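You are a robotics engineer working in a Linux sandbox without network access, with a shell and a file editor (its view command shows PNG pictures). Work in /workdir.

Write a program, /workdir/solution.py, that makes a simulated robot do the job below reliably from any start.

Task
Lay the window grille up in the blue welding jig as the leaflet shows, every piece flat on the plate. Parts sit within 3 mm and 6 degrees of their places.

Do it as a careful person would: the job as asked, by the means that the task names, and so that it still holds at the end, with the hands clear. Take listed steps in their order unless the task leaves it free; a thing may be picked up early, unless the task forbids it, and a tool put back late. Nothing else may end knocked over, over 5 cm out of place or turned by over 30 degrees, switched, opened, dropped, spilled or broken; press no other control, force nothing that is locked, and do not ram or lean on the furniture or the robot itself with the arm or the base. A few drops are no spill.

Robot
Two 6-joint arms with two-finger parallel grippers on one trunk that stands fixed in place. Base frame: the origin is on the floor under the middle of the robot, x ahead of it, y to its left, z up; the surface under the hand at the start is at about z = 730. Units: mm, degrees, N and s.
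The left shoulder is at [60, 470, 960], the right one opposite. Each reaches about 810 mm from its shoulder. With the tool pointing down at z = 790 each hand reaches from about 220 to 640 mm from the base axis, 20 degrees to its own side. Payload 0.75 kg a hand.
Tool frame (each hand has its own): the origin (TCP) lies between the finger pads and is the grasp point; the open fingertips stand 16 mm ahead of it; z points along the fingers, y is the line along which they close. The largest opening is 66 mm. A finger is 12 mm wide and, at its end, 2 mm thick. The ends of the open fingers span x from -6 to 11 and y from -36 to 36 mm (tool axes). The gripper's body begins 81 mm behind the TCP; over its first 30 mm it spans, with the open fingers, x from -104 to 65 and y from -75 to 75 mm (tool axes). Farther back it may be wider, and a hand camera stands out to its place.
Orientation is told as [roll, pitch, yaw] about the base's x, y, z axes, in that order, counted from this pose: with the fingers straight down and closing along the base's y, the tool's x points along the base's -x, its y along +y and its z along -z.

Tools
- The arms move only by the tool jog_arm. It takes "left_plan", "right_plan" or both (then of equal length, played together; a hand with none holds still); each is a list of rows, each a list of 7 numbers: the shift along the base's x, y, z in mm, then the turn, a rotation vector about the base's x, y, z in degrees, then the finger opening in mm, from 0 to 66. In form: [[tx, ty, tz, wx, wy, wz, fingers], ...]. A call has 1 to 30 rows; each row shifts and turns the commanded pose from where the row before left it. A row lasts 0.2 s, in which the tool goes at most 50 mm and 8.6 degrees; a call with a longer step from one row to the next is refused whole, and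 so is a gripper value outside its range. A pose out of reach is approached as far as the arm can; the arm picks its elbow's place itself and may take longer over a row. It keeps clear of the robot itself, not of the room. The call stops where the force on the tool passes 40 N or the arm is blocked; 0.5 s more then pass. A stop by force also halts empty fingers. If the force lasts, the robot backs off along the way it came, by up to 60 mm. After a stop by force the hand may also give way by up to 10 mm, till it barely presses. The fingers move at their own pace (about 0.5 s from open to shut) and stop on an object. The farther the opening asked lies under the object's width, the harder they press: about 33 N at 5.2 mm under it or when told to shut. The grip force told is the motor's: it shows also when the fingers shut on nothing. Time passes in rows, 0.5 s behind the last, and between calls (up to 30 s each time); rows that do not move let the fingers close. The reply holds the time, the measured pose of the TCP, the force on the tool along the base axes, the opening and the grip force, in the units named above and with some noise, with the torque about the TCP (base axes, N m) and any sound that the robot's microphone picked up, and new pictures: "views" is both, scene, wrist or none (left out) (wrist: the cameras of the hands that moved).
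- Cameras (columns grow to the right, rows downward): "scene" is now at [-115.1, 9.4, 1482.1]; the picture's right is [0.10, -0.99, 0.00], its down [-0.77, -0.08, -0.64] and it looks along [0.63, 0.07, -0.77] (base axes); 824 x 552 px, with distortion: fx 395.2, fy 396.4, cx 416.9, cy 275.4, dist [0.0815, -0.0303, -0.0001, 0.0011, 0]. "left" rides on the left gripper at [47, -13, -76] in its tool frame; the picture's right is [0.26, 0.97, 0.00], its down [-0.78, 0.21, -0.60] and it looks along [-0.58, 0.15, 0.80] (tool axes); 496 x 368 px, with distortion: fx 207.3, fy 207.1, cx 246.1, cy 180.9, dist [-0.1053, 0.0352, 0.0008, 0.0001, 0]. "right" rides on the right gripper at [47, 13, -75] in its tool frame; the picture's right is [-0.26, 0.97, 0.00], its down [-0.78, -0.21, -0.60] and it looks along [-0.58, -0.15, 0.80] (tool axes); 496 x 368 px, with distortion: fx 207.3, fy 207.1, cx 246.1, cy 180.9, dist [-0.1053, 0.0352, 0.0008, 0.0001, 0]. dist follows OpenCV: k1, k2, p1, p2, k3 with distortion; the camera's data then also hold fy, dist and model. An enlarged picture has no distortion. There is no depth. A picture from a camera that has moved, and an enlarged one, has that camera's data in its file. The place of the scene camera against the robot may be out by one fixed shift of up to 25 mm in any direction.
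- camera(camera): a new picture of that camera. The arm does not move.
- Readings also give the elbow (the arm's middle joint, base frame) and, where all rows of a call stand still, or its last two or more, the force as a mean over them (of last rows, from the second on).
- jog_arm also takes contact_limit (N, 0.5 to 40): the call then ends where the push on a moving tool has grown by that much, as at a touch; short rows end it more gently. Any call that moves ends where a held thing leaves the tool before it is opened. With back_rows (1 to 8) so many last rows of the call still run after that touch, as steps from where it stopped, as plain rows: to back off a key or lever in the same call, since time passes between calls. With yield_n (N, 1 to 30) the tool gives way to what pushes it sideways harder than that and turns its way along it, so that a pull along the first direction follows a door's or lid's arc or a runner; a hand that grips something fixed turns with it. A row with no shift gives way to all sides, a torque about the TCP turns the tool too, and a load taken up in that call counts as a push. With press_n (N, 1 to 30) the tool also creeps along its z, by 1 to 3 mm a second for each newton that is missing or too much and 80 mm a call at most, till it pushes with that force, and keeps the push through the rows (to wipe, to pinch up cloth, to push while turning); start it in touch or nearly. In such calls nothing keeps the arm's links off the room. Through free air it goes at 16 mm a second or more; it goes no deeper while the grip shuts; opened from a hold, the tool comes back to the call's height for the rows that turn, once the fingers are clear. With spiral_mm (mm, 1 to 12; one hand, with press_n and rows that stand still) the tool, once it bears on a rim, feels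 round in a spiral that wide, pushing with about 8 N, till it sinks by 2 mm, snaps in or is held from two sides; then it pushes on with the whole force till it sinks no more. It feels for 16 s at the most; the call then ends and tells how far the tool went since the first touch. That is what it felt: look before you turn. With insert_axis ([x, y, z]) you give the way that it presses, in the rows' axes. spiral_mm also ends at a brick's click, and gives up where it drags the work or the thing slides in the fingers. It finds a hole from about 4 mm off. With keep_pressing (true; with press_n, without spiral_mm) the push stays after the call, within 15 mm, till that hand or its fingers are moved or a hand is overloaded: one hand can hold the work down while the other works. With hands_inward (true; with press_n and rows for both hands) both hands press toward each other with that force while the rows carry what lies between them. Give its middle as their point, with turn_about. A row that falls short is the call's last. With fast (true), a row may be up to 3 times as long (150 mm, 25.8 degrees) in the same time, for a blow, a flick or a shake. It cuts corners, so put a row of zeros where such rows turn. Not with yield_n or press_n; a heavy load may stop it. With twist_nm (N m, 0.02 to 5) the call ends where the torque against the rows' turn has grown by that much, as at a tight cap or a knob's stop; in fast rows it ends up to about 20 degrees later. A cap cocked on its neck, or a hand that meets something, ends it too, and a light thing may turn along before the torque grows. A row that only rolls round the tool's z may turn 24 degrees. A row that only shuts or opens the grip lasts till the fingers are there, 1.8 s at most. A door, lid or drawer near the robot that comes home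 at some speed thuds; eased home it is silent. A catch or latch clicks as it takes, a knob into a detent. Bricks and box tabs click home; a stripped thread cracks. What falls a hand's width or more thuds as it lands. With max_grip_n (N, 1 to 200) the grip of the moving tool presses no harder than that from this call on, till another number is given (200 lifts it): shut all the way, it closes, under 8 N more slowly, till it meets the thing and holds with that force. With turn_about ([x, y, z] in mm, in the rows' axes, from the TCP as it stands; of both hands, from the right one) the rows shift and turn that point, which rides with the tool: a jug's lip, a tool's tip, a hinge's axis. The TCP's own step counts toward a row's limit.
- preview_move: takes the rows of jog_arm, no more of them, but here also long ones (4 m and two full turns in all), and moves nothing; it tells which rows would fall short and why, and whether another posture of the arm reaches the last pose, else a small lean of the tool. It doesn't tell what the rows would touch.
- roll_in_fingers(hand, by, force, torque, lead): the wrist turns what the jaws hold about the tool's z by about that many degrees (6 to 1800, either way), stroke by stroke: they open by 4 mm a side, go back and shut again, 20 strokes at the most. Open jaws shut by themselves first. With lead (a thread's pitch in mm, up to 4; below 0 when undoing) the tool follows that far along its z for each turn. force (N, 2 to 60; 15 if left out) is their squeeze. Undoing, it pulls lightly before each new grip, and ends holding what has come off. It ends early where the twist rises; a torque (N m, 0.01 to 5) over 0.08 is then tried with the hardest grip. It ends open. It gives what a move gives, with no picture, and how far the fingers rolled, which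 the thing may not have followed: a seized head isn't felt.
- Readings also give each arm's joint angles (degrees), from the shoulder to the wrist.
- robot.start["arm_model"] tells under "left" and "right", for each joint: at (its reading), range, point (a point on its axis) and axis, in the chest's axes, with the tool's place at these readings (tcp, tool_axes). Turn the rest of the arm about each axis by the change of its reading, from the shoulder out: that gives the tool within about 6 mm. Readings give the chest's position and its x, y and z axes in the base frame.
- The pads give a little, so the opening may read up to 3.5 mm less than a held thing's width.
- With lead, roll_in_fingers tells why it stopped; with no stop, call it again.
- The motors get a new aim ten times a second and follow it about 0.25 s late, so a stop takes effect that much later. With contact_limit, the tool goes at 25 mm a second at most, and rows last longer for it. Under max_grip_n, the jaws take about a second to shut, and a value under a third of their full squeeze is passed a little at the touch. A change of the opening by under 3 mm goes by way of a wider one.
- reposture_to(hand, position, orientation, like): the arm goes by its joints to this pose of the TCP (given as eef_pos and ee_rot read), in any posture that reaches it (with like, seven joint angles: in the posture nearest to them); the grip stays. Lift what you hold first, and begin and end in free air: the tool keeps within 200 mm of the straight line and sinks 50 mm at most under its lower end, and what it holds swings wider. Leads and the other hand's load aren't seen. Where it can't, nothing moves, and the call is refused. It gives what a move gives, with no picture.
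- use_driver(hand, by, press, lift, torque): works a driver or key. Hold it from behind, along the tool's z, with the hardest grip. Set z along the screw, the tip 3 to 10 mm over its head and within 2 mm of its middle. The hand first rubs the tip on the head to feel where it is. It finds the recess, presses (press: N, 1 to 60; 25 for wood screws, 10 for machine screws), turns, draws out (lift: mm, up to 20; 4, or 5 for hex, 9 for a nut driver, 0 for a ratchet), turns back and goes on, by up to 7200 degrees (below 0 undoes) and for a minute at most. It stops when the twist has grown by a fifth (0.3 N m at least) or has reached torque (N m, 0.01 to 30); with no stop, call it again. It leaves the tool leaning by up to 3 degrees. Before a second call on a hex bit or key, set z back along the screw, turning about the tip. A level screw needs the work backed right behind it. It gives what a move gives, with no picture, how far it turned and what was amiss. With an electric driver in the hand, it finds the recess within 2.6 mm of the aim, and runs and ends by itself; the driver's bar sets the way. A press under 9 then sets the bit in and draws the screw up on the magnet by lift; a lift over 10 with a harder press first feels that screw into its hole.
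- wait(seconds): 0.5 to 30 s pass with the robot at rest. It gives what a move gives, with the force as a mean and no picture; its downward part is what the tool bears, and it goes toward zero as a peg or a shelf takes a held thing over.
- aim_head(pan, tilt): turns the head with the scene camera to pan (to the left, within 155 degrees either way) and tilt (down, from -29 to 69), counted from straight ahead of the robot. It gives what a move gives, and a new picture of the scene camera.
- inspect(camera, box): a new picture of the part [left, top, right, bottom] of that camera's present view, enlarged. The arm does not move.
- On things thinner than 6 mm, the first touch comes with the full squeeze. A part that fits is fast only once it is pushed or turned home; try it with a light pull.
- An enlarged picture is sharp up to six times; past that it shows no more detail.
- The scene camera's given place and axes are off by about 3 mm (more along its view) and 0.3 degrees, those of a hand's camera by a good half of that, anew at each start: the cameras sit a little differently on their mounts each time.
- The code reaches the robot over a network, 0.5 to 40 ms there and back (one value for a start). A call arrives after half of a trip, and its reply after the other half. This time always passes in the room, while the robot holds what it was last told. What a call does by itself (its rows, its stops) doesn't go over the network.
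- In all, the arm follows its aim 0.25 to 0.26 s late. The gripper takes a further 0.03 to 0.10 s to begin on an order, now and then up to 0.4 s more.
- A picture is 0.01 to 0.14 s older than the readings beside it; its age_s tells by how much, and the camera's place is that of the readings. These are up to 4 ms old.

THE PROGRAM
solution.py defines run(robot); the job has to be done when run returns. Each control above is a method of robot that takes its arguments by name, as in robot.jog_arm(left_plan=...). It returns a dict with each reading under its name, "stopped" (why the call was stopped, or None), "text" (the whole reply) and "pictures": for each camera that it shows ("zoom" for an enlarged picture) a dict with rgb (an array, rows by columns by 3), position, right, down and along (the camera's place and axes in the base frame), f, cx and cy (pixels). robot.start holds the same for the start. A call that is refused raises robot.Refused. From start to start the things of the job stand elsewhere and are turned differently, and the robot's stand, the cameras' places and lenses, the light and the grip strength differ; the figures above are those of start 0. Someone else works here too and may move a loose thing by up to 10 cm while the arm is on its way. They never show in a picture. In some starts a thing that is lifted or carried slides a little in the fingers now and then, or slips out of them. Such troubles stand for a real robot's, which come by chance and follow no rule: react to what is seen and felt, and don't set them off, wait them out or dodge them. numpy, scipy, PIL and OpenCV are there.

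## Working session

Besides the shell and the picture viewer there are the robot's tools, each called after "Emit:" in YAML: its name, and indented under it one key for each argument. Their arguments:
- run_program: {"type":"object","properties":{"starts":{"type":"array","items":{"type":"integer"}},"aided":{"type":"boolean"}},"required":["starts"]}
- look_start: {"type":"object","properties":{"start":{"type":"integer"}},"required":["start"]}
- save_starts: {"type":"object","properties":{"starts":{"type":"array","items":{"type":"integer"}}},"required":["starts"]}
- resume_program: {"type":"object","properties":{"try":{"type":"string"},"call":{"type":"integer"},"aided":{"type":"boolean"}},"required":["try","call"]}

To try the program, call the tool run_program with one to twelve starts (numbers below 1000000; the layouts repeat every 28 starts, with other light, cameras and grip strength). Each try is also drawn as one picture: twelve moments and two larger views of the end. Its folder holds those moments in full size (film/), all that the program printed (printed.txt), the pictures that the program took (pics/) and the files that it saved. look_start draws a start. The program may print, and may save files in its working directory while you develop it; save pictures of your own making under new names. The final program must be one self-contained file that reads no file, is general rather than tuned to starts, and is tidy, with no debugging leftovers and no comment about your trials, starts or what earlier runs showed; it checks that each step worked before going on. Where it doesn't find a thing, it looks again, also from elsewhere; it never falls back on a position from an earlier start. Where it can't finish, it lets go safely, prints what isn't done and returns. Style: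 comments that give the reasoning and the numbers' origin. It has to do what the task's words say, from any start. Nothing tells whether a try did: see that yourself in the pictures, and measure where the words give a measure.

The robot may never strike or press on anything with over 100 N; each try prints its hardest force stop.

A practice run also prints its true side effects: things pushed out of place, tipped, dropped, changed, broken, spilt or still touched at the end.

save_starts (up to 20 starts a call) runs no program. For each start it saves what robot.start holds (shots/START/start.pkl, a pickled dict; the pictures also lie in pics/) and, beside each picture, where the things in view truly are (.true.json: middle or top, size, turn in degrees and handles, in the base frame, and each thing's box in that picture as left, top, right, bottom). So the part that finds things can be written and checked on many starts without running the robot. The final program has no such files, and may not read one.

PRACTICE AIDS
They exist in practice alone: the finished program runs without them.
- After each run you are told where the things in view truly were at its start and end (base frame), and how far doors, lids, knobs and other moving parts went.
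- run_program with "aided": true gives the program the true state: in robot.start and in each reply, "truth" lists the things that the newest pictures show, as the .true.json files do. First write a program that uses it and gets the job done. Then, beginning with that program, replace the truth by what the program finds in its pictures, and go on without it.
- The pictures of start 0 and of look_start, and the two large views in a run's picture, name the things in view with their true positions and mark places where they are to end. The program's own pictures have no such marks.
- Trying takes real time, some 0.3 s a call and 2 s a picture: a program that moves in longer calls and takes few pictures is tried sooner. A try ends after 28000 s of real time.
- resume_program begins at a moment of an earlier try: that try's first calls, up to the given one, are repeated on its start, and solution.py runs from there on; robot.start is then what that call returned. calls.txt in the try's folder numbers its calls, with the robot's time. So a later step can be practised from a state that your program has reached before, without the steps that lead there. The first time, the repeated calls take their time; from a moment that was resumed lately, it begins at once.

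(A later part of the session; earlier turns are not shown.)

```bash
cd /workdir && wc -l src/* && cat src/60_job.py
```

```text
    77 src/10_geometry.py
   155 src/20_shapes.py
    66 src/30_kinematics.py
   262 src/40_vision.py
   250 src/45_finding.py
   287 src/50_arm.py
   335 src/55_planning.py
   707 src/60_job.py
  2139 total


# ----------------------------------------------------------------------------------------------
# The job.
# ----------------------------------------------------------------------------------------------

PARKING = {side: shift(300, np.sign(shoulder[1]) * 520, 1050) @ DOWN for side, shoulder in SHOULDERS.items()}
# How far a part may lie from where it should in the hand: along, across and up, in mm and degrees.
HELD, LOOSELY_HELD = (1.5, 0.8, 1.5, 2, 3, 1), (2, 2, 2, 8, 5, 3)
ON_BOARD = spread((1, 1, 0.01), (0.01, 0.01, 0.25))      # doubt of the jig between two looks
IN_SLOT = spread((1, 1, 0.2), (0.2, 0.2, 1.5))           # doubt of a part that lies in its slot
JIG_BOX = corners((-145, 145), (-125, 125), (-SLAB, 50))


def footprint(points, margin):
    """The outline from above of some points, widened by a margin."""
    return cv2.convexHull((points[:, None, :2] + ellipse(margin, margin, 12)).reshape(-1, 2).astype(np.float32))


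def meets(outline, kind, pose):
    return cv2.intersectConvexConvex(outline, footprint(carry(pose, kind.shape.points), 0.1))[0] > 0


class Job:
    def __init__(self, robot):
        self.robot, self.parts = robot, []
        self.doubtful = []                   # parts that the last survey had to find anew
        self.arms = [Arm(robot, side) for side in SHOULDERS]
        self.head = self.jig = self.board = self.home = None
        self.checked = False                 # whether the whole bench was looked at since the last move

    # ---- What is known

    @property
    def safe_z(self):
        """The top of a filled jig, and 30 mm for the sag of an arm on its way."""
        return self.jig[2, 3] + 50

    def lying(self):
        return [part for part in self.parts if all(arm.part is not part for arm in self.arms)]

    def ground(self, but=None):
        return Ground(self.jig, self.board, [part for part in self.lying() if part is not but])

    def things(self, but=None):
        """The jig and the parts that lie about, for what they hide. The plate, set 1 mm low, hides no edge on it."""
        parts = [(part.kind.shape, part.pose) for part in self.lying() if part is not but]
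        return placed(JIG, shift(z=-1) @ self.jig) + parts

    def on_jig(self, part):
        local = carry(inv(self.jig), part.pose[:3, 3])
        return abs(local[0]) < 145 and abs(local[1]) < 125 and local[2] > 5

    def empty_slots(self):
        return [slot for slot in SLOTS if not any(slot.holds(self.jig, part) for part in self.lying())]

    def in_place(self, part):
        return any(slot.holds(self.jig, part) for slot in SLOTS)

    def loose_parts(self):
        return [part for part in self.lying() if not self.in_place(part)]

    def jig_body(self):
        """The jig with all that lies in it, in its own frame."""
        return JIG + [(part.kind.shape, inv(self.jig) @ part.pose) for part in self.lying() if self.on_jig(part)]

    def jig_is_at(self, pose):
        for part in [part for part in self.lying() if self.on_jig(part)]:
            part.pose = pose @ inv(self.jig) @ part.pose
        self.jig = pose

    # ---- Looking

    def park(self, but=None):
        """Takes the arms out of each other's way and out of the scene camera's view."""
        for arm in self.arms:
            if arm is not but and norm(gap(arm.reading, PARKING[arm.side])[:3]) > 40:
                arm.travel(arm.truly(joints(arm.side, PARKING[arm.side])), self.safe_z + 10)

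    def find_bench(self):
        for arm in self.arms:
            arm.take_command(PARKING[arm.side])
        for pan, tilt_down in ((0, 50), (0, 44), (8, 54), (-8, 47)):
            self.head = Head(self.robot, pan, tilt_down)
            view = self.head.survey()
            bench = find_bench(view, TABLE_Z)
            if bench is not None:
                self.jig, self.board = bench
                self.head.pose, self.home = view.pose, self.jig
                return view
        raise Trouble("the jig is nowhere to be seen")

    def calibrate(self, arm):
        """Shows an arm the jig from postures as unlike each other as can be, well above everything."""
        count, to_side = 3000, np.sign(SHOULDERS[arm.side][1])
        places = RANDOM.uniform((330, 0, 110), (600, 380, 190), (count, 3)) * (1, to_side, 1) + (0, 0, self.jig[2, 3])
        tools = flat_poses(*places.T, RANDOM.uniform(-180, 180, count)) @ DOWN
        tools[:, :3, :3] = (Rotation.from_rotvec(RANDOM.uniform(-25, 25, (count, 3)), degrees=True).as_matrix()
                            @ tools[:, :3, :3])
        sight = carry(inv(tools @ arm.mount), self.jig[None, :3, 3])[:, 0]
        q = arm.solve(tools)
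        good = (unit(sight) @ unit(np.array([0, -0.25, 1])) > 0.9) & (norm(sight, axis=1) < 380) & (leeway(q) > 10)
        tools, q = tools[good], q[good] * (3, 3, 2, 1.5, 1.5, 0.7)
        self.park(but=arm)
        learnt = 0
        for _ in range(3):
            chosen = [RANDOM.integers(len(q))]
            while len(chosen) < 6:
                chosen.append(np.argmax(norm(q[:, None] - q[chosen], axis=2).min(1)))
            shots = []
            for i in sorted(chosen, key=lambda i: q[i, 5]):
                arm.travel(tools[i], self.safe_z + 30)
                shots.append((arm.picture(), arm.q))
            arm.fit_mount([picture for picture, _ in shots])
            learnt += sum(arm.learn(arm.view(*shot), JIG, self.jig) is not None for shot in shots)
            if learnt >= 5:
                arm.calibrated = True
                return
        raise Trouble("the %s hand's camera does not find the jig" % arm.side)

    def missing(self):
        return {kind: kind.count - sum(part.kind is kind for part in self.parts) for kind in KINDS}

    def survey(self, view=None):
        """Looks at the whole bench: checks what is known and searches for what is missing or doubtful."""
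        self.park()
        wide, self.checked = view or self.head.survey(), True
        self.refind_jig(wide)
        close = self.head.look(carry(self.jig, JIG_BOX), [])
        loose, self.doubtful, fits = self.loose_parts(), [], {}
        for part in self.parts:
            view = wide if part in loose else close
            view.cover = self.things(but=part)
            fit = fits[part] = Fit(part.kind.body, part.pose, spread((1.5, 1.5, 0.3), (0.1, 0.1, 1.5)), [view])
            seen = fit.support > (0.6 if part in loose else 0.4) and norm(gap(part.pose, fit.pose)[:2]) < 3
            if not part.sure or part in loose and not seen:
                self.doubtful.append(part)
            elif part in loose:
                part.pose = fit.pose
            elif not seen or part.kind.is_mitred and not self.in_place(Part(part.kind, fit.pose)):
                # One mitre may have pushed another along. But a part in its place is half hidden from
                # here, so a hand's camera has the last word.
                part.judged = False
        self.parts = [part for part in self.parts if part not in self.doubtful]
        # What slips over the jig may fall into a slot, where a search would easily pass it over.
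        # The jig's own edges give an empty slot up to 0.4 of a tube's support, and 0.25 of a ring's.
        close.cover = self.things()
        for slot in self.empty_slots():
            fit, least = Fit(slot.kind.body, self.jig @ slot.place, IN_SLOT, [close]), 0.6 if slot.kind.is_tube else 0.4
            if self.adopt([(slot.kind, fit)], {slot.kind: 1}, least) and self.missing()[slot.kind] < 0:
                self.parts.remove(min((part for part in self.parts if part in loose and part.kind is slot.kind),
                                      key=lambda part: fits[part].support))
        wide.cover, close.cover = [], []
        wide.mute_bare()
        # First the bench round the jig. What is still missing then may lie on the jig, on another part or on its edge.
        self.search(wide, 5, [(part.kind, fits[part]) for part in self.doubtful])
        self.search(wide, 5)
        self.search(close)
        self.search(wide, on_edge=True)

    def adopt(self, options, wanted, least=0.5):
        """Takes the best sightings for parts. What has been tried four times in vain is likely no part at all."""
        taken = [(part.kind, part.pose) for part in self.parts + [old for old in self.doubtful if old.failures > 3]]
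        found = [Part(kind, pose) for kind, pose in chosen(options, wanted, taken, least)]
        for part in found:
            part.failures = max([0] + [old.failures for old in self.doubtful
                                       if overlap(part.kind, part.pose, old.kind, old.pose)])
        self.parts += found
        return found

    def search(self, view, margin=-200, options=(), on_edge=False):
        """Searches a view for the missing parts, leaving out the jig and a margin round it."""
        wanted, ground, cover = self.missing(), self.ground(), view.cover
        if not any(wanted.values()):
            return

        def region(pixels):
            spots = view.at_height(pixels, self.jig[2, 3])
            off_jig = (abs(carry(inv(self.jig), spots))[:, :2] > (145 + margin, 125 + margin)).any(1)
            return off_jig & (abs(spots[:, :2] - (560, self.board[1, 3])) < (340, 595)).all(1)

        for body, pose in [(BOARD, self.board), (JIG, self.jig)] + [(part.kind.body, part.pose) for part in self.parts]:
            view.mute(body, pose)
        view.cover, options = cover + self.things(), list(options)
        for kind in [kind for kind in KINDS if wanted[kind]]:
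            rolls = [0] + [90, -90] * kind.is_mitred + ([45, -45] if kind.is_tube else [90]) * on_edge
            options += [(kind, fit) for fit in sightings(view, kind, ground, region, rolls)]
        view.cover = cover
        self.adopt(options, wanted)

    def search_by_hand(self, kind):
        """Looks for a missing part from elsewhere: with the hands' cameras, from 230 mm over the bench."""
        self.checked = False
        for arm in self.arms:
            self.park(but=arm)
            for x, y in ((330, 60), (330, 330), (480, 480), (520, 300), (480, 100)):
                if self.missing()[kind]:
                    spot = shift(x, y * np.sign(SHOULDERS[arm.side][1]), self.jig[2, 3] + 210)
                    arm.travel(spot @ turn(y=-30) @ DOWN, self.safe_z)
                    view = arm.look()
                    view.mute_bare()
                    self.search(view, on_edge=True)
        if self.missing()[kind]:
            raise Trouble("a %s is nowhere to be seen" % kind.name)

    def refind_jig(self, view):
        body = self.jig_body()
        fit = Fit(body, self.jig, ON_BOARD, [view])
        if fit.support < 0.55:
            fit = max([fit] + [Fit(body, self.jig, k * ON_BOARD, [view]) for k in (5, 12)], key=worth)
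        rough = rough_jig(view, self.jig[2, 3]) if fit.support < 0.5 else None
        if rough is not None:
            # It has been moved far. Which end is which follows from the smaller turn.
            yaw = heading(self.jig) + (heading(rough) - heading(self.jig) + 45) % 90 - 45
            fit = max([Fit(body, shift(*rough[:2, 3], self.jig[2, 3]) @ turn(z=angle), 8 * ON_BOARD, [view])
                       for angle in (yaw, heading(self.jig))], key=worth)
        if fit.support < 0.5:
            raise Trouble("the jig is not where it was")
        self.jig_is_at(fit.pose)

    def look_at_jig(self, arm, step_aside=False):
        """A view from the hand and one from the scene camera, and the jig as the arm sees it.

        The scene camera is set by the jig too, so that all of this agrees with the arm's own errors.
        """
        hand = arm.look()
        load = [] if arm.part is None else placed(arm.part.kind.body, arm.pose @ inv(arm.grasp))
        if step_aside:
            self.park()
        scene = self.head.look(carry(self.jig, JIG_BOX), arm.body() + load)
        self.refind_jig(scene)
        hand.cover += load
        jig = arm.learn(hand, self.jig_body(), self.jig)
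        jig = self.jig if jig is None else jig
        scene.pose = jig @ inv(self.jig) @ scene.pose
        hand.cover = placed(finger_body(arm.width), arm.truly(hand.q)) + placed(self.jig_body(), jig)
        scene.cover = arm.body() + placed(self.jig_body(), jig)
        return jig, [hand, scene]

    def measure_grasp(self, arm, views, doubts):
        """Where the part truly lies in the hand; it may have turned as the fingers shut, or slid since."""
        tool = arm.pose
        guess, fits = tool @ inv(arm.grasp), []
        level = turn(z=heading(tool @ turn(z=90)) - 90)             # y is across the fingers and z up
        level = level @ turn(x=np.degrees(np.arcsin(tool[2, 1])))
        for wider in (1, 2.5, 5):
            doubt = spread(np.multiply(doubts[:3], (wider, 1, wider)), wider * np.array(doubts[3:]), level)
            fits.append(Fit(arm.part.kind.body, guess, about_point(doubt, carry(tool, TIP), guess), views))
            fit = max(fits, key=worth)
            if fit.support > 0.65:
                break
        if fit.support < 0.5:
            raise Trouble("the %s does not show in the hand" % arm.part.kind.name)
        arm.part.pose = arm.part.kind.upright(fit.pose)
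        arm.grasp = inv(arm.part.pose) @ tool

    # ---- Taking up and putting down

    def approach(self, arm, part, tool, opening):
        """Brings a hand over a pose by a part, and gives that pose as the hand's camera corrects it."""
        grasp = inv(part.pose) @ tool
        self.park(but=arm)
        arm.opening = round(float(opening), 1)
        arm.travel(shift(z=32) @ tool, self.safe_z)
        # Someone may have moved the part meanwhile. The hand's camera sees little of a tube's ends.
        others = self.things(but=part)
        if part.kind.is_tube:
            scene = self.head.look(carry(part.pose, part.kind.shape.points * (1.3, 1, 1)), arm.body() + others)
            near, far = (Fit(part.kind.body, part.pose, spread((along, 3, 1), (0.3, 0.3, 1.5), part.frame), [scene])
                         for along in (3, 20))
            if near.support < max(0.5, far.support - 0.08):
                raise Trouble("the %s is not where it was" % part.kind.name)
            part.pose = near.pose
        hand = arm.look()
        hand.cover += others
        doubt = spread((1, 3, 2), (1, 1, 1.5), part.frame) if part.kind.is_tube else spread((3, 3, 2), (2, 2, 4))
        fit = Fit(part.kind.body, part.pose, doubt, [hand])
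        if fit.support < (0.4 if part.kind.is_tube else 0.5):
            raise Trouble("the %s is not under the hand" % part.kind.name)
        arm.home_in(fit.pose @ grasp, 20)
        return fit.pose @ grasp

    def pick(self, arm, part, number, tool):
        grasps, grasp = GRASPS[part.kind], inv(part.pose) @ tool
< truncated lines 295-422 >
...ck = slot.misfit(np.eye(4), local)[2] < slot.depth + 1.5 * inside, gap(local, way[-1])
            astray = slot.free * (slot.free @ lack[:3])
            if inside and norm(astray) < 1 or not tries_left:
                return inside
            if inside:
                lack = np.r_[astray[:2], min(lack[2], 0), 0, 0, 0]
            elif arm.pressing() < 2:
                lack[3:5] = 0                # nothing holds it up: the arm has stuck short
            else:
                # It has sat down on something. Slid over its place, it drops in as it passes. If it is
                # there already, its neighbours stand close and some newtons more will part them.
                across = gap(local, slot.place)[:2] - astray[:2]
                tight = norm(across) < 1 and arm.pressing() < 9
                lack = np.r_[astray[:2] + across + 1.5 * unit(across), -4 * tight, 0, 0, lack[5]]
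            arm.slide(jig @ nudged(local, lack) @ arm.grasp, pace=2)

    def lay(self, arm, slot, way):
        part = arm.part
        for _ in range(3):
            if self.lead_in(arm, slot, way):
                break
        else:
            raise Trouble("the %s does not go into its place" % part.kind.name)
        self.release(arm, 12 if part.kind.is_tube else 7)
        arm.rise(self.jig[2, 3] + 42)
        self.judge(arm, part, slot)
        off, _, proud = slot.misfit(self.jig, part.pose)
        if part.kind is HOOP and 1.5 < off < 5 and proud < 3:
            self.snug(arm, slot)
            self.judge(arm, part, slot)

    def snug(self, arm, slot):
        """A hoop may hop 3 mm toward the square as it drops. The fingertips push it back to the frame from inside."""
        place, outward = carry(self.jig, slot.place[:3, 3]), self.jig[:3, 1] * np.sign(slot.place[1, 3])
        tool = shift(*(place + (0, 0, 3) - carry(arm.pose, TIP))) @ arm.pose
        blades = Ground.blades(tool[None], HOOK)[0] - place
        room = 24 - (blades[blades[:, 2] < 11] @ outward).max()
        arm.fingers(HOOK)
        arm.sink(tool)
        arm.slide(shift(*(room + 2) * outward) @ tool, pace=3)
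        arm.slide(tool, pace=3)
        arm.rise(self.jig[2, 3] + 42)
        arm.fingers(OPEN)

    def judge(self, arm, part, slot):
        """Measures a part that should lie in a slot, with the hand over it."""
        self.parts.remove(part)
        try:
            jig, views = self.look_at_jig(arm, step_aside=part.kind.is_tube)      # the hand hides much of a tube
        finally:
            self.parts.append(part)
        place = jig @ slot.place
        fits = [Fit(part.kind.body, place, IN_SLOT, views),
                Fit(part.kind.body, shift(z=5) @ place, spread((3, 3, 5), 3 if part.kind.is_tube else 6), views)]
        fit = fits[1] if fits[1].support > fits[0].support + 0.06 else fits[0]
        part.pose = part.kind.upright(self.jig @ inv(jig) @ fit.pose)
        if fit.support < 0.5:
            raise Trouble("the %s does not show in the jig" % part.kind.name)
        part.sure = part.judged = True
        if slot.holds(self.jig, part):
            part.failures = 0

    def look_closer(self, part, slot):
        """Takes a hand over a slot in which only the scene camera has seen a part so far."""
        over = shift(*carry(self.jig, slot.place[:3, 3] + (0, 0, 40)))
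        tools = np.array([over @ turn(z=yaw) @ turn(y=-lean) @ DOWN @ shift(*-TIP) @ shift(z=-back)
                          for lean, back in ((0, 0), (15, 0), (30, 0), (45, 0), (45, 70)) for yaw in range(0, 360, 30)])
        costs = np.array([strain(arm.solve(tools)) + np.arange(len(tools)) // 12 for arm in self.arms])
        side, best = np.unravel_index(np.argmin(costs), costs.shape)
        arm = self.arms[side]
        part.failures, part.sure = part.failures + 1, False
        self.park(but=arm)
        arm.opening = OPEN
        arm.travel(tools[best], self.safe_z)
        self.judge(arm, part, slot)

    # ---- One part's next move

    def transfer(self, arm, part, number, tool, slots, jig, keep_free):
        """Takes a part up and lays it in one of the slots, or else puts it down nearer to them."""
        self.pick(arm, part, number, tool)
        if GRASPS[part.kind].plain[number] and not part.on_side and not keep_free:
            cost, slot, way = self.best_way(arm, slots)
            if cost < RELAY + 2:
                self.lay(arm, slot, way)
                return
        self.put_down(arm, slots, jig, keep_free)
        part.failures -= 1
        self.survey()

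    def rake(self, arm, part, start, end):
        """Draws a part nearer with the shut fingertips."""
        behind = self.approach(arm, part, start, HOOK)
        arm.sink(behind)
        arm.slide(behind @ inv(start) @ end)
        arm.rise(self.safe_z)
        self.survey()

    def advance(self, parts, jig, keep_free=(), make_room=True):
        """Moves the part that is easiest to get into its slot with the jig there: into the slot, or nearer
        to it. If outlines are to be kept free, it is only put down outside them."""
        ground, options, kind = self.ground(), [], parts[0].kind
        slots = [slot for slot in self.empty_slots() if slot.kind is kind]
        for arm in self.arms:
            onward = self.onward_costs(arm, kind, [] if keep_free else slots, jig)
            for part in parts:
                # To be set on its edge, a tube must not be held deep.
                later = RELAY + 5 * (GRASPS[kind].depths > 10) if part.on_side else onward
                cost, *grasp = best_pick(arm, part, ground, later + (np.inf if part.on_edge else 0))
                options.append((cost, part, partial(self.transfer, arm, part, *grasp, slots, jig, keep_free)))
                if cost > RELAY + RAKE:
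                    cost, *rake = best_rake(arm, part, ground, self.ground(but=part), later)
                    options.append((cost, part, partial(self.rake, arm, part, *rake)))
        cost, part, move = min(options, key=lambda option: option[0] + 3 * option[1].failures)
        if np.isfinite(cost):
            part.failures, part.sure, part.judged, self.checked = part.failures + 1, False, False, False
            move()
            return
        # Its nearest neighbour may be what is in the way.
        outlines = [footprint(carry(part.pose, kind.shape.points), margin) for margin in (5, 20, 50, 90)]
        near = [other for outline in outlines for other in self.loose_parts()
                if other is not part and meets(outline, other.kind, other.pose)]
        if not (make_room and near):
            raise Trouble("no hand can get at a %s" % kind.name)
        self.advance(near[:1], jig, [*keep_free, outlines[-1], footprint(carry(self.jig, PLATE.points), 20)], False)

    # ---- Moving the jig

    def work_pose(self):
        """Square before the robot, with the far tube's place at x = 515, the most that the arms reach."""
        yaw = 90 * round(heading(self.jig) / 90)
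        return shift(515 - (90 if yaw % 180 else 108), np.clip(self.jig[1, 3], -12, 12), self.jig[2, 3]) @ turn(z=yaw)

    def in_the_way(self, goal):
        """The parts that the jig would run into, or come too near for the fingers; and the room it needs."""
        there = carry(goal, PLATE.points)
        swept = np.r_[there, carry(self.jig, PLATE.points)]
        outlines = [footprint(swept, 3), footprint(there, 16)]
        parts = [part for part in self.lying()
                 if not self.on_jig(part) and any(meets(outline, part.kind, part.pose) for outline in outlines)]
        return parts, [footprint(swept, 12), footprint(there, 26)]

    def block_grasp(self, arm, goal):
        """The tool's pose on the jig, in the jig's frame: astride the nearest block on the arm's side.

        The block is held by its ends and the hand leans outward, which keeps clear of a tube behind it.
        """
        to_side = np.sign(SHOULDERS[arm.side][1])
        places = [self.jig @ place for place in BLOCK_PLACES]
        block = min((place for place in places if abs(place[0, 0]) > 0.7), key=lambda p: p[0, 3] - to_side * p[1, 3])
        block = inv(self.jig) @ block @ turn(z=-90 * to_side * np.sign(block[0, 0]))
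        grasps = np.array([block @ shift(-1.5, 0, 1.5 + 5 * np.sin(np.radians(lean))) @ turn(y=-lean) @ DOWN @ shift(*-TIP)
                           for lean in range(22, 46, 2)])
        costs = strain(arm.solve(self.jig @ grasps)) + strain(arm.solve(goal @ grasps)) + 0.15 * np.arange(len(grasps))
        if not np.isfinite(costs.min()):
            raise Trouble("the %s hand does not reach the jig" % arm.side)
        return grasps[np.argmin(costs)]

    def move_jig(self, goal):
        """Both hands slide the jig over the board."""
        grasps, self.checked = {arm: self.block_grasp(arm, goal) for arm in self.arms}, False
        for arm, grasp in grasps.items():
            arm.opening = 50.0
            arm.travel(shift(z=40) @ self.jig @ grasp, self.safe_z)
            jig = arm.learn(arm.look(), self.jig_body(), self.jig)
            if jig is None:
                raise Trouble("the hand's camera does not show the jig")
            arm.home_in(jig @ grasp, 26)
            arm.sink(jig @ grasp)
            grasps[arm] = inv(self.jig) @ arm.pose
        for arm in self.arms:
            arm.fingers(0)
            if abs(arm.width - 35) > 4:
                raise Trouble("the fingers missed the jig's block")
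        # The soft arms fall behind by the jig's drag, so they go on till it is there.
        for _ in range(4):
            way = gap(self.jig, goal)
            if norm(way[:2]) < 4 and abs(way[5]) < 1.5:
                break
            count = int(norm(way[:2]) / 7) + 2
            poses = scattered(self.jig, np.outer(np.arange(1, count + 1) / count, way))
            play({arm: arm.rows(arm.solve(poses @ grasp)) for arm, grasp in grasps.items()})
            was, now = (np.array([carry(pose, TIP) for pose in hands])[:, :2]
                        for hands in ([self.jig @ grasp for grasp in grasps.values()], [arm.pose for arm in grasps]))
            angle = swing(was[0] - was[1], now[0] - now[1])
            self.jig_is_at(shift(*now.mean(0)) @ turn(z=angle) @ shift(*-was.mean(0)) @ self.jig)
        play({arm: arm.rows(np.tile(arm.q, (3, 1)), afresh=True) for arm in self.arms})        # lets the strain go
        for arm in self.arms:
            arm.fingers(50)
        for arm in self.arms:
            arm.rise(self.safe_z)

    # ---- The whole

    def stands_at(self, goal):
        way = gap(self.jig, goal)
        return norm(way[:2]) < 12 and abs(way[5]) < 4

    def bring_jig(self, goal):
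        """One step toward having the jig at a pose. Tells whether it was there already."""
        if self.stands_at(goal):
            return True
        parts, room = self.in_the_way(goal)
        if parts:
            self.advance(parts[:1], goal, room)
        elif not self.checked:
            self.survey()
        else:
            self.move_jig(goal)
            self.survey()
        return False

    def step(self, laying):
        """Does the next thing that is needed, and tells whether none was. After laying, the jig goes back."""
        if self.jig is None:
            self.survey(self.find_bench())
        for arm in self.arms:
            if not arm.calibrated:
                self.calibrate(arm)
        for slot, part in itertools.product(SLOTS, self.parts):
            if laying and slot.holds(self.jig, part) and not part.judged:
                self.look_closer(part, slot)
                return False
        slots = self.empty_slots()
        if not (slots and laying):
            if self.checked:
                return self.bring_jig(self.home)
            self.survey()
        elif self.bring_jig(self.work_pose()):
            parts = [part for part in self.loose_parts() if part.kind is slots[0].kind]
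            strays = [part for part in self.loose_parts() if self.on_jig(part)]
            if len(strays) > 1 or strays and strays[0] not in parts:
                self.advance([max(strays, key=lambda part: part.pose[2, 3])], self.jig,
                             [footprint(carry(self.jig, PLATE.points), 20)])
            elif parts:
                self.advance(strays or parts, self.jig)
            else:
                self.search_by_hand(slots[0].kind)
        return False

    def let_go(self, arm):
        """Leaves an arm empty and above everything, whatever it was about."""
        if arm.part is None and arm.opening == 0:
            arm.fingers(min(arm.width + 12, OPEN))
        arm.rise(self.safe_z)
        if arm.astray:
            arm.take_command(shift(z=20) @ arm.reading)
        if arm.part is not None and arm.width < 4:
            # Shut fingers may yet hold a ring's thin wall.
            try:
                self.measure_grasp(arm, [arm.look()], LOOSELY_HELD)
            except Trouble:
                arm.part = None
        if arm.part is not None:
            self.put_down(arm, [], self.jig, [footprint(carry(self.jig, PLATE.points), 20)])

    def work(self):
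        """Takes step after step. After trouble it lets go, looks at the bench and goes on from there.

        Clearing the jig's way and relaying a part take a dozen steps at the most, so after 25 steps
        with no part laid there is little hope, and it only tries to put the jig back.
        """
        tidy, most_laid, idle = True, 0, 0
        mishaps = (Trouble, self.robot.Refused, ValueError)        # a fit to a blank picture has no solution
        while idle < 35:
            try:
                if not tidy and self.jig is not None:
                    for arm in self.arms:
                        self.let_go(arm)
                    self.survey()
                tidy = True
                if self.step(laying=idle < 25):
                    return self.report()
            except mishaps as trouble:
                print("Trouble:", trouble)
                tidy = False
            laid = sum(part.judged and self.in_place(part) for part in self.lying())
            most_laid, idle = max(most_laid, laid), 0 if laid > most_laid else idle + 1
        if self.jig is None:
            return print("Not done: nothing is laid, as the jig was not found.")
        for action in [partial(self.let_go, arm) for arm in self.arms * 2] + [self.park]:
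            try:
                action()
            except mishaps as trouble:
                print("Trouble:", trouble)
        self.report()

    def report(self):
        left = ["a %s is not in its place" % slot.kind.name for slot in self.empty_slots()]
        left += ["a %s is not checked" % part.kind.name for part in self.lying() if self.in_place(part) and not part.judged]
        left += ["the jig is not back where it stood"] * (not self.stands_at(self.home))
        print("Not done: " + "; ".join(left) if left else "The grille is laid up.")


def run(robot):
    Job(robot).work()
```

```bash
cd /workdir && sed -n 290,430p src/60_job.py
```

```text
        miss = tool[:3, :3].T @ arm.miss(tool)[:3]
        if arm.miss(tool)[2] < -4:
            raise Trouble("the fingers do not get down beside the %s" % part.kind.name)
        arm.fingers(0)
        if not -5 < arm.width - grasps.widths[number] < 9:
            raise Trouble("the fingers missed the %s" % part.kind.name)
        # Shutting centres the part between the fingers.
        arm.part, arm.grasp = part, grasp @ inv(grasps.poses[number]) @ grasps.shut[number] @ shift(-miss[0], 0, -miss[2])
        arm.rise(self.safe_z)
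        self.measure_grasp(arm, [arm.look()], HELD if grasps.plain[number] else LOOSELY_HELD)

    def release(self, arm, room):
        """Opens the hand by so much more than the pads give."""
        arm.fingers(min(arm.width + 2 + room, OPEN))
        arm.part.pose = arm.pose @ inv(arm.grasp)
        arm.part = None

    def put_down(self, arm, slots, jig, keep_free):
        """Lays the part, right way up, on a free spot from which it can best go on to one of these slots."""
        part, kind, ground = arm.part, arm.part.kind, self.ground()
        for outline in keep_free:
            ground.paint(outline[:, 0], self.jig[2, 3] + 5)
        spots, costs = free_spots(kind, ground, self.board, self.jig, 1500)
        on_side = kind.is_mitred and abs(arm.grasp[2, 1]) > 0.7
        holds = tipped_over(kind, arm.grasp) if on_side else arm.grasp[None]
        room = 6 if on_side else 12
        opening = arm.width + 2 + room
        # A part that is held so deep that the fingers would touch down first has to drop the rest.
        holds = shift(z=max(-8.5 - Ground.blades(holds, opening)[..., 2].min(), 0)) @ holds
        tools = spots @ holds[RANDOM.integers(len(holds), size=len(spots))]
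        # As a last resort the hand points straight down, however the part then hangs in it.
        hanging = DOWN @ inv(arm.grasp)
        plumb = turn(z=-heading(hanging)) @ shift(*-hanging[:3, 3]) @ DOWN
        tools[::10] = spots[::10] @ shift(z=-8.5 - arm.lowest(plumb)) @ plumb
        costs[::10] += 3 * RELAY
        # From a tube on its edge the hand is drawn out level, so that the upper finger pulls it over.
        aways = tools.copy()
        aways[:, :2, 3] -= 22 * on_side * unit(tools[:, :2, 2])
        costs += np.maximum(strain(arm.solve(tools)), strain(arm.solve(aways))) + abs(arm.solve(tools) - arm.q).max(1) / 150
        costs[~(ground.admits(tools, opening) & ground.admits(aways, opening))] = np.inf
        good = np.flatnonzero(np.isfinite(costs))
        if len(good) == 0:
            raise Trouble("there is no room to put the %s down" % kind.name)
        # If no arm can go straight on from a spot, the one nearer the middle is the better.
        onward, grasps = 2 * RELAY + norm(spots[good, :2, 3] - (380, 0), axis=1) / 40, GRASPS[kind]
        for other in self.arms:
            later = self.onward_costs(other, kind, slots, jig)
            for i in np.flatnonzero(later < RELAY):
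                picks = spots[good, None] @ (kind.spins[::3 if kind.is_round else 1] @ grasps.poses[i])
                onward = np.minimum(onward, strain(other.solve(picks)).min(1) + grasps.costs[i] + later[i])
        best = good[np.argmin(costs[good] + onward)]
        arm.travel(shift(z=22) @ tools[best], self.safe_z)
        # It may have slid on the way. Its lowest point decides how far the hand can come down.
        held = tools[best] @ inv(arm.grasp)
        self.measure_grasp(arm, [arm.look()], HELD)
        slid = [carry(pose, kind.shape.points)[:, 2].min() for pose in (held, tools[best] @ inv(arm.grasp))]
        goal = shift(z=np.clip(slid[0] - slid[1] - 1.5, 0, 10)) @ tools[best]
        arm.sink(goal)
        # Its edge has to bear on the floor before it is let go, or it would slide off the finger backward.
        # Far from the jig the arm may be 10 mm out in height, so it feels its way down.
        for _ in range(5 * on_side):
            goal = shift(z=-3.5) @ goal
            arm.slide(goal, pace=3)
            if arm.miss(goal)[2] < -2.5:
                break
        self.release(arm, room)
        part.pose = spots[best]
        if on_side:
            arm.slide(shift(*gap(tools[best], aways[best])[:2], -2) @ arm.pose, pace=3)
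        arm.rise(self.safe_z)

    def onward_costs(self, arm, kind, slots, jig):
        """For each grasp, what it costs to get the part from this hand into one of the slots."""
        grasps = GRASPS[kind]
        ground = Ground(jig, self.board, [Part(part.kind, jig @ inv(self.jig) @ part.pose)
                                          for part in self.lying() if part not in self.loose_parts()])
        costs = np.full(len(grasps.poses), RELAY)
        for slot in slots:
            laying = laying_costs(arm, slot, jig, grasps.poses[grasps.plain], ground, self.head.pose[:3, 3], 1)
            costs[grasps.plain] = np.minimum(costs[grasps.plain], laying.min((0, 1)))
        return costs

    # ---- Laying a part in the jig

    def best_way(self, arm, slots):
        """The cheapest way into a slot for the part as the hand holds it: cost, slot, row of poses."""
        ground, options = self.ground(), []
        for slot in slots:
            costs = laying_costs(arm, slot, self.jig, arm.grasp[None], ground, self.head.pose[:3, 3], 3.5)[..., 0]
            tools = self.jig @ slot.ways[:, 0] @ slot.kind.spins[:, None] @ arm.grasp
            costs += abs(arm.solve(tools) - arm.q).max(-1) / 300
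            spin, way = np.unravel_index(np.argmin(costs), costs.shape)
            options.append((costs[spin, way], slot, slot.ways[way] @ slot.kind.spins[spin]))
        return min(options, key=lambda option: option[0])

    def in_hand(self, arm):
        """Looks anew. Gives the jig as the arm sees it, and the held part's pose in the jig's frame."""
        jig, views = self.look_at_jig(arm)
        self.measure_grasp(arm, views, (2, 0.7, 1, 1, 2, 0.7))
        return jig, inv(jig) @ arm.part.pose

    def lead_in(self, arm, slot, way):
        """Leads the held part along its way and tells whether it has got in between its neighbours."""
        kind = slot.kind
        lift = 38 - carry(way[0], kind.shape.points)[:, 2].min() if kind.is_tube else 22
        arm.travel(self.jig @ shift(z=lift) @ way[0] @ arm.grasp, self.safe_z)
        jig, _ = self.in_hand(arm)
        tools = jig @ way @ arm.grasp
        arm.home_in(tools[0], lift - 13)
        arm.sink(tools[0])
        if kind is BAR:
            # Pins have next to no chamfer, so a bar is set right once more just over them.
            arm.slide(*tools[1:-1], pace=3)
            along = (jig @ slot.place)[:3, 0]
            last = shift(*-along * (along @ arm.miss(tools[-1])[:3])) @ tools[-1]
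            arm.home_in(last, 9.5)
            arm.slide(last, pace=3)
        else:
            arm.slide(*tools[1:], pace=3)
        inside = False
        for tries_left in (4, 3, 2, 1, 0):
            jig, local = self.in_hand(arm)
            inside, lack = slot.misfit(np.eye(4), local)[2] < slot.depth + 1.5 * inside, gap(local, way[-1])
            astray = slot.free * (slot.free @ lack[:3])
            if inside and norm(astray) < 1 or not tries_left:
                return inside
            if inside:
                lack = np.r_[astray[:2], min(lack[2], 0), 0, 0, 0]
            elif arm.pressing() < 2:
                lack[3:5] = 0                # nothing holds it up: the arm has stuck short
            else:
                # It has sat down on something. Slid over its place, it drops in as it passes. If it is
                # there already, its neighbours stand close and some newtons more will part them.
                across = gap(local, slot.place)[:2] - astray[:2]
                tight = norm(across) < 1 and arm.pressing() < 9
                lack = np.r_[astray[:2] + across + 1.5 * unit(across), -4 * tight, 0, 0, lack[5]]
            arm.slide(jig @ nudged(local, lack) @ arm.grasp, pace=2)

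    def lay(self, arm, slot, way):
        part = arm.part
        for _ in range(3):
```

```bash
cd /workdir && cat src/50_arm.py
```

```text
# ----------------------------------------------------------------------------------------------
# An arm. Its readings are some degrees off, so it learns its errors from pictures of the jig, and
# its joints stick, so its commands are given ahead of where it is to go.
# ----------------------------------------------------------------------------------------------

class Trouble(Exception):
    """A step did not go as planned, and the bench has to be looked at again."""


# A joint comes to rest SAG + BAND short of its command when it was rising, and SAG - BAND when it
# was falling. Both were measured by moving each joint to and fro; the shoulder's grow with the
# reach and are given for half a metre.
SAG = np.array([0, -1.33, -0.52, -0.1, 0, 0.05])
BAND = np.array([0.28, 0.8, 0.42, 0.15, 0.15, 0.2])
# How large the errors may be: six joint zeros and the shoulder's flex for each metre of reach, in
# degrees, and the scene camera's shift against the robot in mm.
ERRORS = np.array([1.5, 1.5, 1.5, 2.5, 2.5, 2.5, 2.0, 10, 10, 12])
HAND_BOX = [70, 0, 426, 264]             # the part of a hand's picture that lies round the fingertips
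OPEN = 66.0


def reach_of(q):
    """How far out from the shoulder the wrist stands, in metres."""
    return (UPPER_ARM * np.sin(np.radians(q[..., 1])) + FOREARM * np.sin(np.radians(q[..., 1] + q[..., 2]))) / 1000


def friction(q):
    """SAG and BAND in a posture."""
    return np.array([SAG, BAND]) * [1, 2 * reach_of(q), 1, 1, 1, 1]


def about_point(doubt, point, pose):
    """A doubt whose turns are about this point, as the doubt of the pose."""
    lever = np.eye(6)
    lever[:3, 3:] = np.radians(np.cross(np.eye(3), pose[:3, 3] - point)).T
    return lever @ doubt


class Arm:
    def __init__(self, robot, side):
        self.robot, self.side = robot, side
        self.errors, self.covariance = np.zeros(len(ERRORS)), np.diag(ERRORS ** 2)
        self.calibrated = False
        self.read(robot.start)
        self.told_mount = self.mount = inv(self.reading) @ given_pose(robot.start["pictures"][side])
        self.command, self.opening, self.slack, self.extra = None, OPEN, np.zeros(6), 0
        self.astray = True                   # whether the command is only roughly known, as after a stop
        self.part = self.grasp = None        # what the hand holds, and the tool's pose in that part's frame

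    def read(self, reply):
        self.reading = shift(*reply[self.side + "_eef_pos"])
        angles = Rotation.from_euler("xyz", reply[self.side + "_ee_rot"], degrees=True)
        self.reading[:3, :3] = angles.as_matrix() @ DOWN[:3, :3]
        self.width, self.angles = reply[self.side + "_gripper_width"], list(reply[self.side + "_joint angles"])

    # ---- Where the arm is

    @property
    def q(self):
        return joints(self.side, self.reading)

    @property
    def pose(self):
        return self.truly(self.q)

    @staticmethod
    def bent(q, errors):
        """How far the joints truly lie from the angles q that they read."""
        return errors[:6] + np.multiply.outer(reach_of(q) - 0.5, errors[6] * np.eye(6)[1])

    def truly(self, q, errors=None):
        """The tool's pose, in the scene camera's world, when the joints read q."""
        errors = self.errors if errors is None else errors
        return shift(*errors[7:]) @ forward(self.side, q + self.bent(q, errors))

    def solve(self, poses):
        """The reverse of truly()."""
        q = joints(self.side, shift(*-self.errors[7:]) @ poses)
        return np.where(q[..., 2:3] > 0, q - self.bent(q - self.errors[:6], self.errors), q)

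    def body(self):
        """Forearm and hand, for what they hide."""
        q = self.q
        upper = turn(z=q[0]) @ turn(y=q[1])
        elbow = shift(*(SHOULDERS[self.side] + self.errors[7:])) @ upper @ shift(z=UPPER_ARM) @ turn(y=q[2] - 90)
        return [(LINK, elbow)] + placed(finger_body(self.width) + [(PALM, np.eye(4))], self.pose)

    # ---- What its camera shows

    def picture(self):
        picture = self.robot.inspect(camera=self.side, box=HAND_BOX)["pictures"]["zoom"]
        self.reading = given_pose(picture) @ inv(self.told_mount)          # the arm creeps while it waits
        return picture

    def view(self, picture, q):
        tool = self.truly(q)
        view = View(picture, tool @ self.mount, placed(finger_body(self.width), tool))
        view.q = q
        return view

    def look(self):
        picture = self.picture()
        return self.view(picture, self.q)

    def fit_mount(self, pictures):
        """The camera's place on the hand, which is told up to 3 mm wrong, from the open fingers.

        The fingers are what stays dark in all of several pictures.
        """
        grey = cv2.GaussianBlur(np.max([p["rgb"].mean(2) for p in pictures], 0), (0, 0), 0.7).astype(np.uint8)
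        level = cv2.threshold(grey, 0, 255, cv2.THRESH_OTSU)[0]
        outline = np.dstack([100 + 100 * np.clip(2 * grey.astype(float) / level - 1.5, 0, 1)] * 3)
        view = View(dict(pictures[0], rgb=outline), self.told_mount)
        fit = Fit(finger_body(OPEN, BLADES), np.eye(4), spread(2, 0.03), [view])
        if fit.support > 0.45:
            self.mount = inv(fit.pose) @ self.told_mount

    def slopes(self, q, pose):
        """How each error moves the pose at which the camera shows a thing."""
        told = self.truly(q)
        return np.array([gap(pose, told @ inv(self.truly(q, self.errors + 0.01 * step)) @ pose)
                         for step in np.eye(len(ERRORS))]).T / 0.01

    def doubt(self, q, pose):
        """How far from its pose the camera may show a thing; 0.8 mm and 0.12 degrees cannot be learnt."""
        slopes, play = self.slopes(q, pose), about_point(spread(0.8, 0.12), self.truly(q)[:3, 3], pose)
        return np.linalg.cholesky(slopes @ self.covariance @ slopes.T + play @ play.T)

    def learn(self, view, body, pose):
        """Corrects the errors by a view of a body whose pose is known, as a Kalman filter does.

        Gives the body's pose as this arm now sees it, or None if the view does not show it.
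        """
        doubt = self.doubt(view.q, pose)
        fit = Fit(body, pose, doubt, [view])
        for _ in range(12 if norm(doubt[:3]) > 8 else 1):
            if fit.support > 0.62:
                break
            other = Fit(body, nudged(pose, 0.8 * doubt @ RANDOM.normal(size=6)), 0.6 * doubt, [view])
            other = Fit(body, other.pose, 0.5 * doubt, [view], search=False)
            fit = max(fit, other, key=worth)
        if fit.support < 0.5 or fit.seen < 100:
            return None
        before = doubt @ doubt.T
        gain = self.covariance @ self.slopes(view.q, pose).T @ inv(before)
        local = inv(view.pose) @ fit.pose
        self.errors = self.errors + gain @ gap(pose, fit.pose)
        self.covariance = self.covariance - gain @ (before - fit.covariance) @ gain.T
        moved = self.truly(view.q) @ self.mount @ inv(view.pose)
        view.pose, view.cover = moved @ view.pose, placed(view.cover, moved)
        return view.pose @ local

    # ---- How it moves

    def rows(self, path, afresh=False):
        """Rows that take the joints through a path of angles.

        A joint that turns back is first led across its band. Of the lag that friction does not explain,
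        about half lasts from one short move to the next; after a touch or over a long way none: afresh.
        """
        last, rows = self.q, []
        lag = joints(self.side, self.command) - last
        sag, band = friction(last)
        if afresh:
            self.slack = np.clip(lag - sag, -band, band)
        self.extra = 0 if afresh else 0.4 * self.extra + 0.6 * (lag - sag - self.slack)
        for q in path:
            sag, band = friction(q)
            self.slack, last = np.clip(self.slack + 12 * (q - last), -band, band), q
            step = gap(self.command, forward(self.side, q + sag + self.slack + self.extra))
            count = int(max(norm(step[:3]) / 48, norm(step[3:]) / 8.2)) + 1
            step = np.r_[(step[:3] / count).round(1), (step[3:] / count).round(2)]     # as the robot rounds them
            for _ in range(count):
                rows.append([*step.tolist(), self.opening])
                self.command = nudged(self.command, step)
        return rows

    def line(self, *goals, pace=6):
        """Joint angles along straight ways through poses, at pace mm or a third as many degrees a row."""
        poses = []
        for start, goal in zip((self.pose,) + goals, goals):
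            way = gap(start, goal)
            count = int(max(norm(way[:3]), 3 * norm(way[3:])) / pace) + 1
            poses += [*scattered(start, np.outer(np.arange(1, count + 1) / count, way))] + [goal] * (len(goals) > 1)
        path = self.solve(np.array(poses))
        if leeway(path[-1]) < -8:
            raise Trouble("a pose is out of reach")
        return path

    def slide(self, *goals, pace=6):
        """A short, fine move. A shoulder that turns back loses its way by some millimetres, so where
        it would have to rise by a trifle it stays, and the other joints make up for it."""
        path = self.line(*goals, pace=pace)
        rise = np.maximum.accumulate(np.r_[self.q[1], path[:, 1]])[1:] - path[:, 1]
        if self.slack[1] > 0 and 0 < rise.max() < 0.8:
            tip = self.truly(path[-1] + np.r_[np.zeros((1, 6)), 0.01 * np.eye(6)]) @ shift(*TIP)
            effects = np.array([gap(tip[0], pose) * [1, 1, 0.5, 1, 1, 2] for pose in tip[1:]]).T
            amends = np.linalg.lstsq(np.delete(effects, 1, 1), -effects[:, 1], rcond=None)[0]
            path += np.outer(rise, np.insert(amends, 1, 1))
        play({self: self.rows(path)})

    def miss(self, goal):
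        """What the fingertips still lack to a pose."""
        return gap(self.pose @ shift(*TIP), goal @ shift(*TIP))

    def pressing(self):
        """How many mm deeper the command lies than friction explains; each is worth about a newton."""
        sag, band = friction(self.q)
        lag = joints(self.side, self.command) - self.q - sag
        return -self.miss(self.truly(self.q + lag - np.clip(lag, -band, band)))[2]

    def home_in(self, goal, lowest):
        """Comes over a pose exactly, in steps that each sink a little, down to lowest mm over it."""
        for _ in range(5):
            miss = self.miss(goal)
            if norm(miss[:2]) < 0.7 and norm(miss[3:]) < 0.8:
                break
            self.slide(shift(z=max(-miss[2] - 3, lowest)) @ goal)

    def sink(self, goal):
        """Comes down on a pose. A long move ends some millimetres astray, so a short one follows it."""
        if self.miss(goal)[2] < -8:
            self.slide(shift(z=5) @ goal)
        self.slide(goal, pace=3)

    def lowest(self, poses):
        """The height of the lowest point of hand and load at each pose."""
        points = np.concatenate([carry(place, shape.points) for shape, place in finger_body(OPEN)] + [PALM.points])
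        if self.part is not None:
            points = np.r_[points, carry(inv(self.grasp), self.part.kind.shape.points)]
        return carry(poses, points)[..., 2].min(-1)

    def over(self, pose, z):
        """The pose raised till nothing of hand and load lies below z."""
        return shift(z=max(z - self.lowest(pose), 0)) @ pose

    def rise(self, z):
        """Straight up. The shoulder's band is crossed first, or the elbow would dip the hand."""
        goal = self.over(self.pose, z)
        if goal[2, 3] > self.pose[2, 3] + 6:
            play({self: self.rows(np.r_[[self.q - 0.15 * np.eye(6)[1]], self.line(goal, pace=12)], afresh=True)})

    def travel(self, goal, z):
        """Goes joint by joint to a pose, with hand and load above z till it comes down on it."""
        self.rise(z)
        top = self.over(shift(z=12) @ goal, z)
        start, end = self.q, self.solve(top)
        if leeway(end) < -8:
            raise Trouble("a pose is out of reach")
        # At 20 degrees a second, with a soft start and end, a load does not swing in the fingers.
        share = np.linspace(0, 1, int(abs(end - start).max() / 4) + 4)[1:]
        share = share - np.sin(2 * np.pi * share) / (4 * np.pi)
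        poses = self.truly(start + np.outer(share, end - start))
        poses[:, 2, 3] += np.maximum(z - self.lowest(poses), 0)
        down = scattered(top, np.outer([0, 0.4, 0.7, 1, 1], gap(top, goal)))
        play({self: self.rows(self.solve(np.r_[poses, down]), afresh=True)})

    def fingers(self, opening):
        """Opens or shuts the hand in three steps, so that it does not flick a part away."""
        steps = np.linspace(np.clip(self.width, 0, OPEN), opening, 4)[1:].round(1)
        self.opening = float(steps[-1])
        play({self: [[0] * 6 + [float(step)] for step in steps]})

    def take_command(self, pose):
        """Goes to a pose as the robot reads it. That is the one way to know the command for sure."""
        angles = Rotation.from_matrix(pose[:3, :3] @ DOWN[:3, :3].T).as_euler("xyz", degrees=True).round(1)
        self.command, self.astray = shift(*pose[:3, 3].round(1)), False
        self.command[:3, :3] = Rotation.from_euler("xyz", angles, degrees=True).as_matrix() @ DOWN[:3, :3]
        self.read(self.robot.reposture_to(hand=self.side, position=self.command[:3, 3].tolist(),
                                          orientation=angles.tolist(), like=self.angles))


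def play(plans):
    """Runs the rows of one arm, or of both together."""
    length = max(map(len, plans.values()))
    plans = {arm: rows + [[0] * 6 + [arm.opening]] * (length - len(rows)) for arm, rows in plans.items()}
    for i in range(0, length, 30):
        reply = next(iter(plans)).robot.jog_arm(
            views="none", **{arm.side + "_plan": rows[i:i + 30] for arm, rows in plans.items()})
        for arm in plans:
            arm.read(reply)
        if reply["stopped"] or "out of reach" in reply["text"]:
            for arm in plans:
                arm.command, arm.astray = forward(arm.side, arm.q + friction(arm.q)[0]), True
            raise Trouble("the arm was stopped: " + str(reply["stopped"] or "out of reach"))
```

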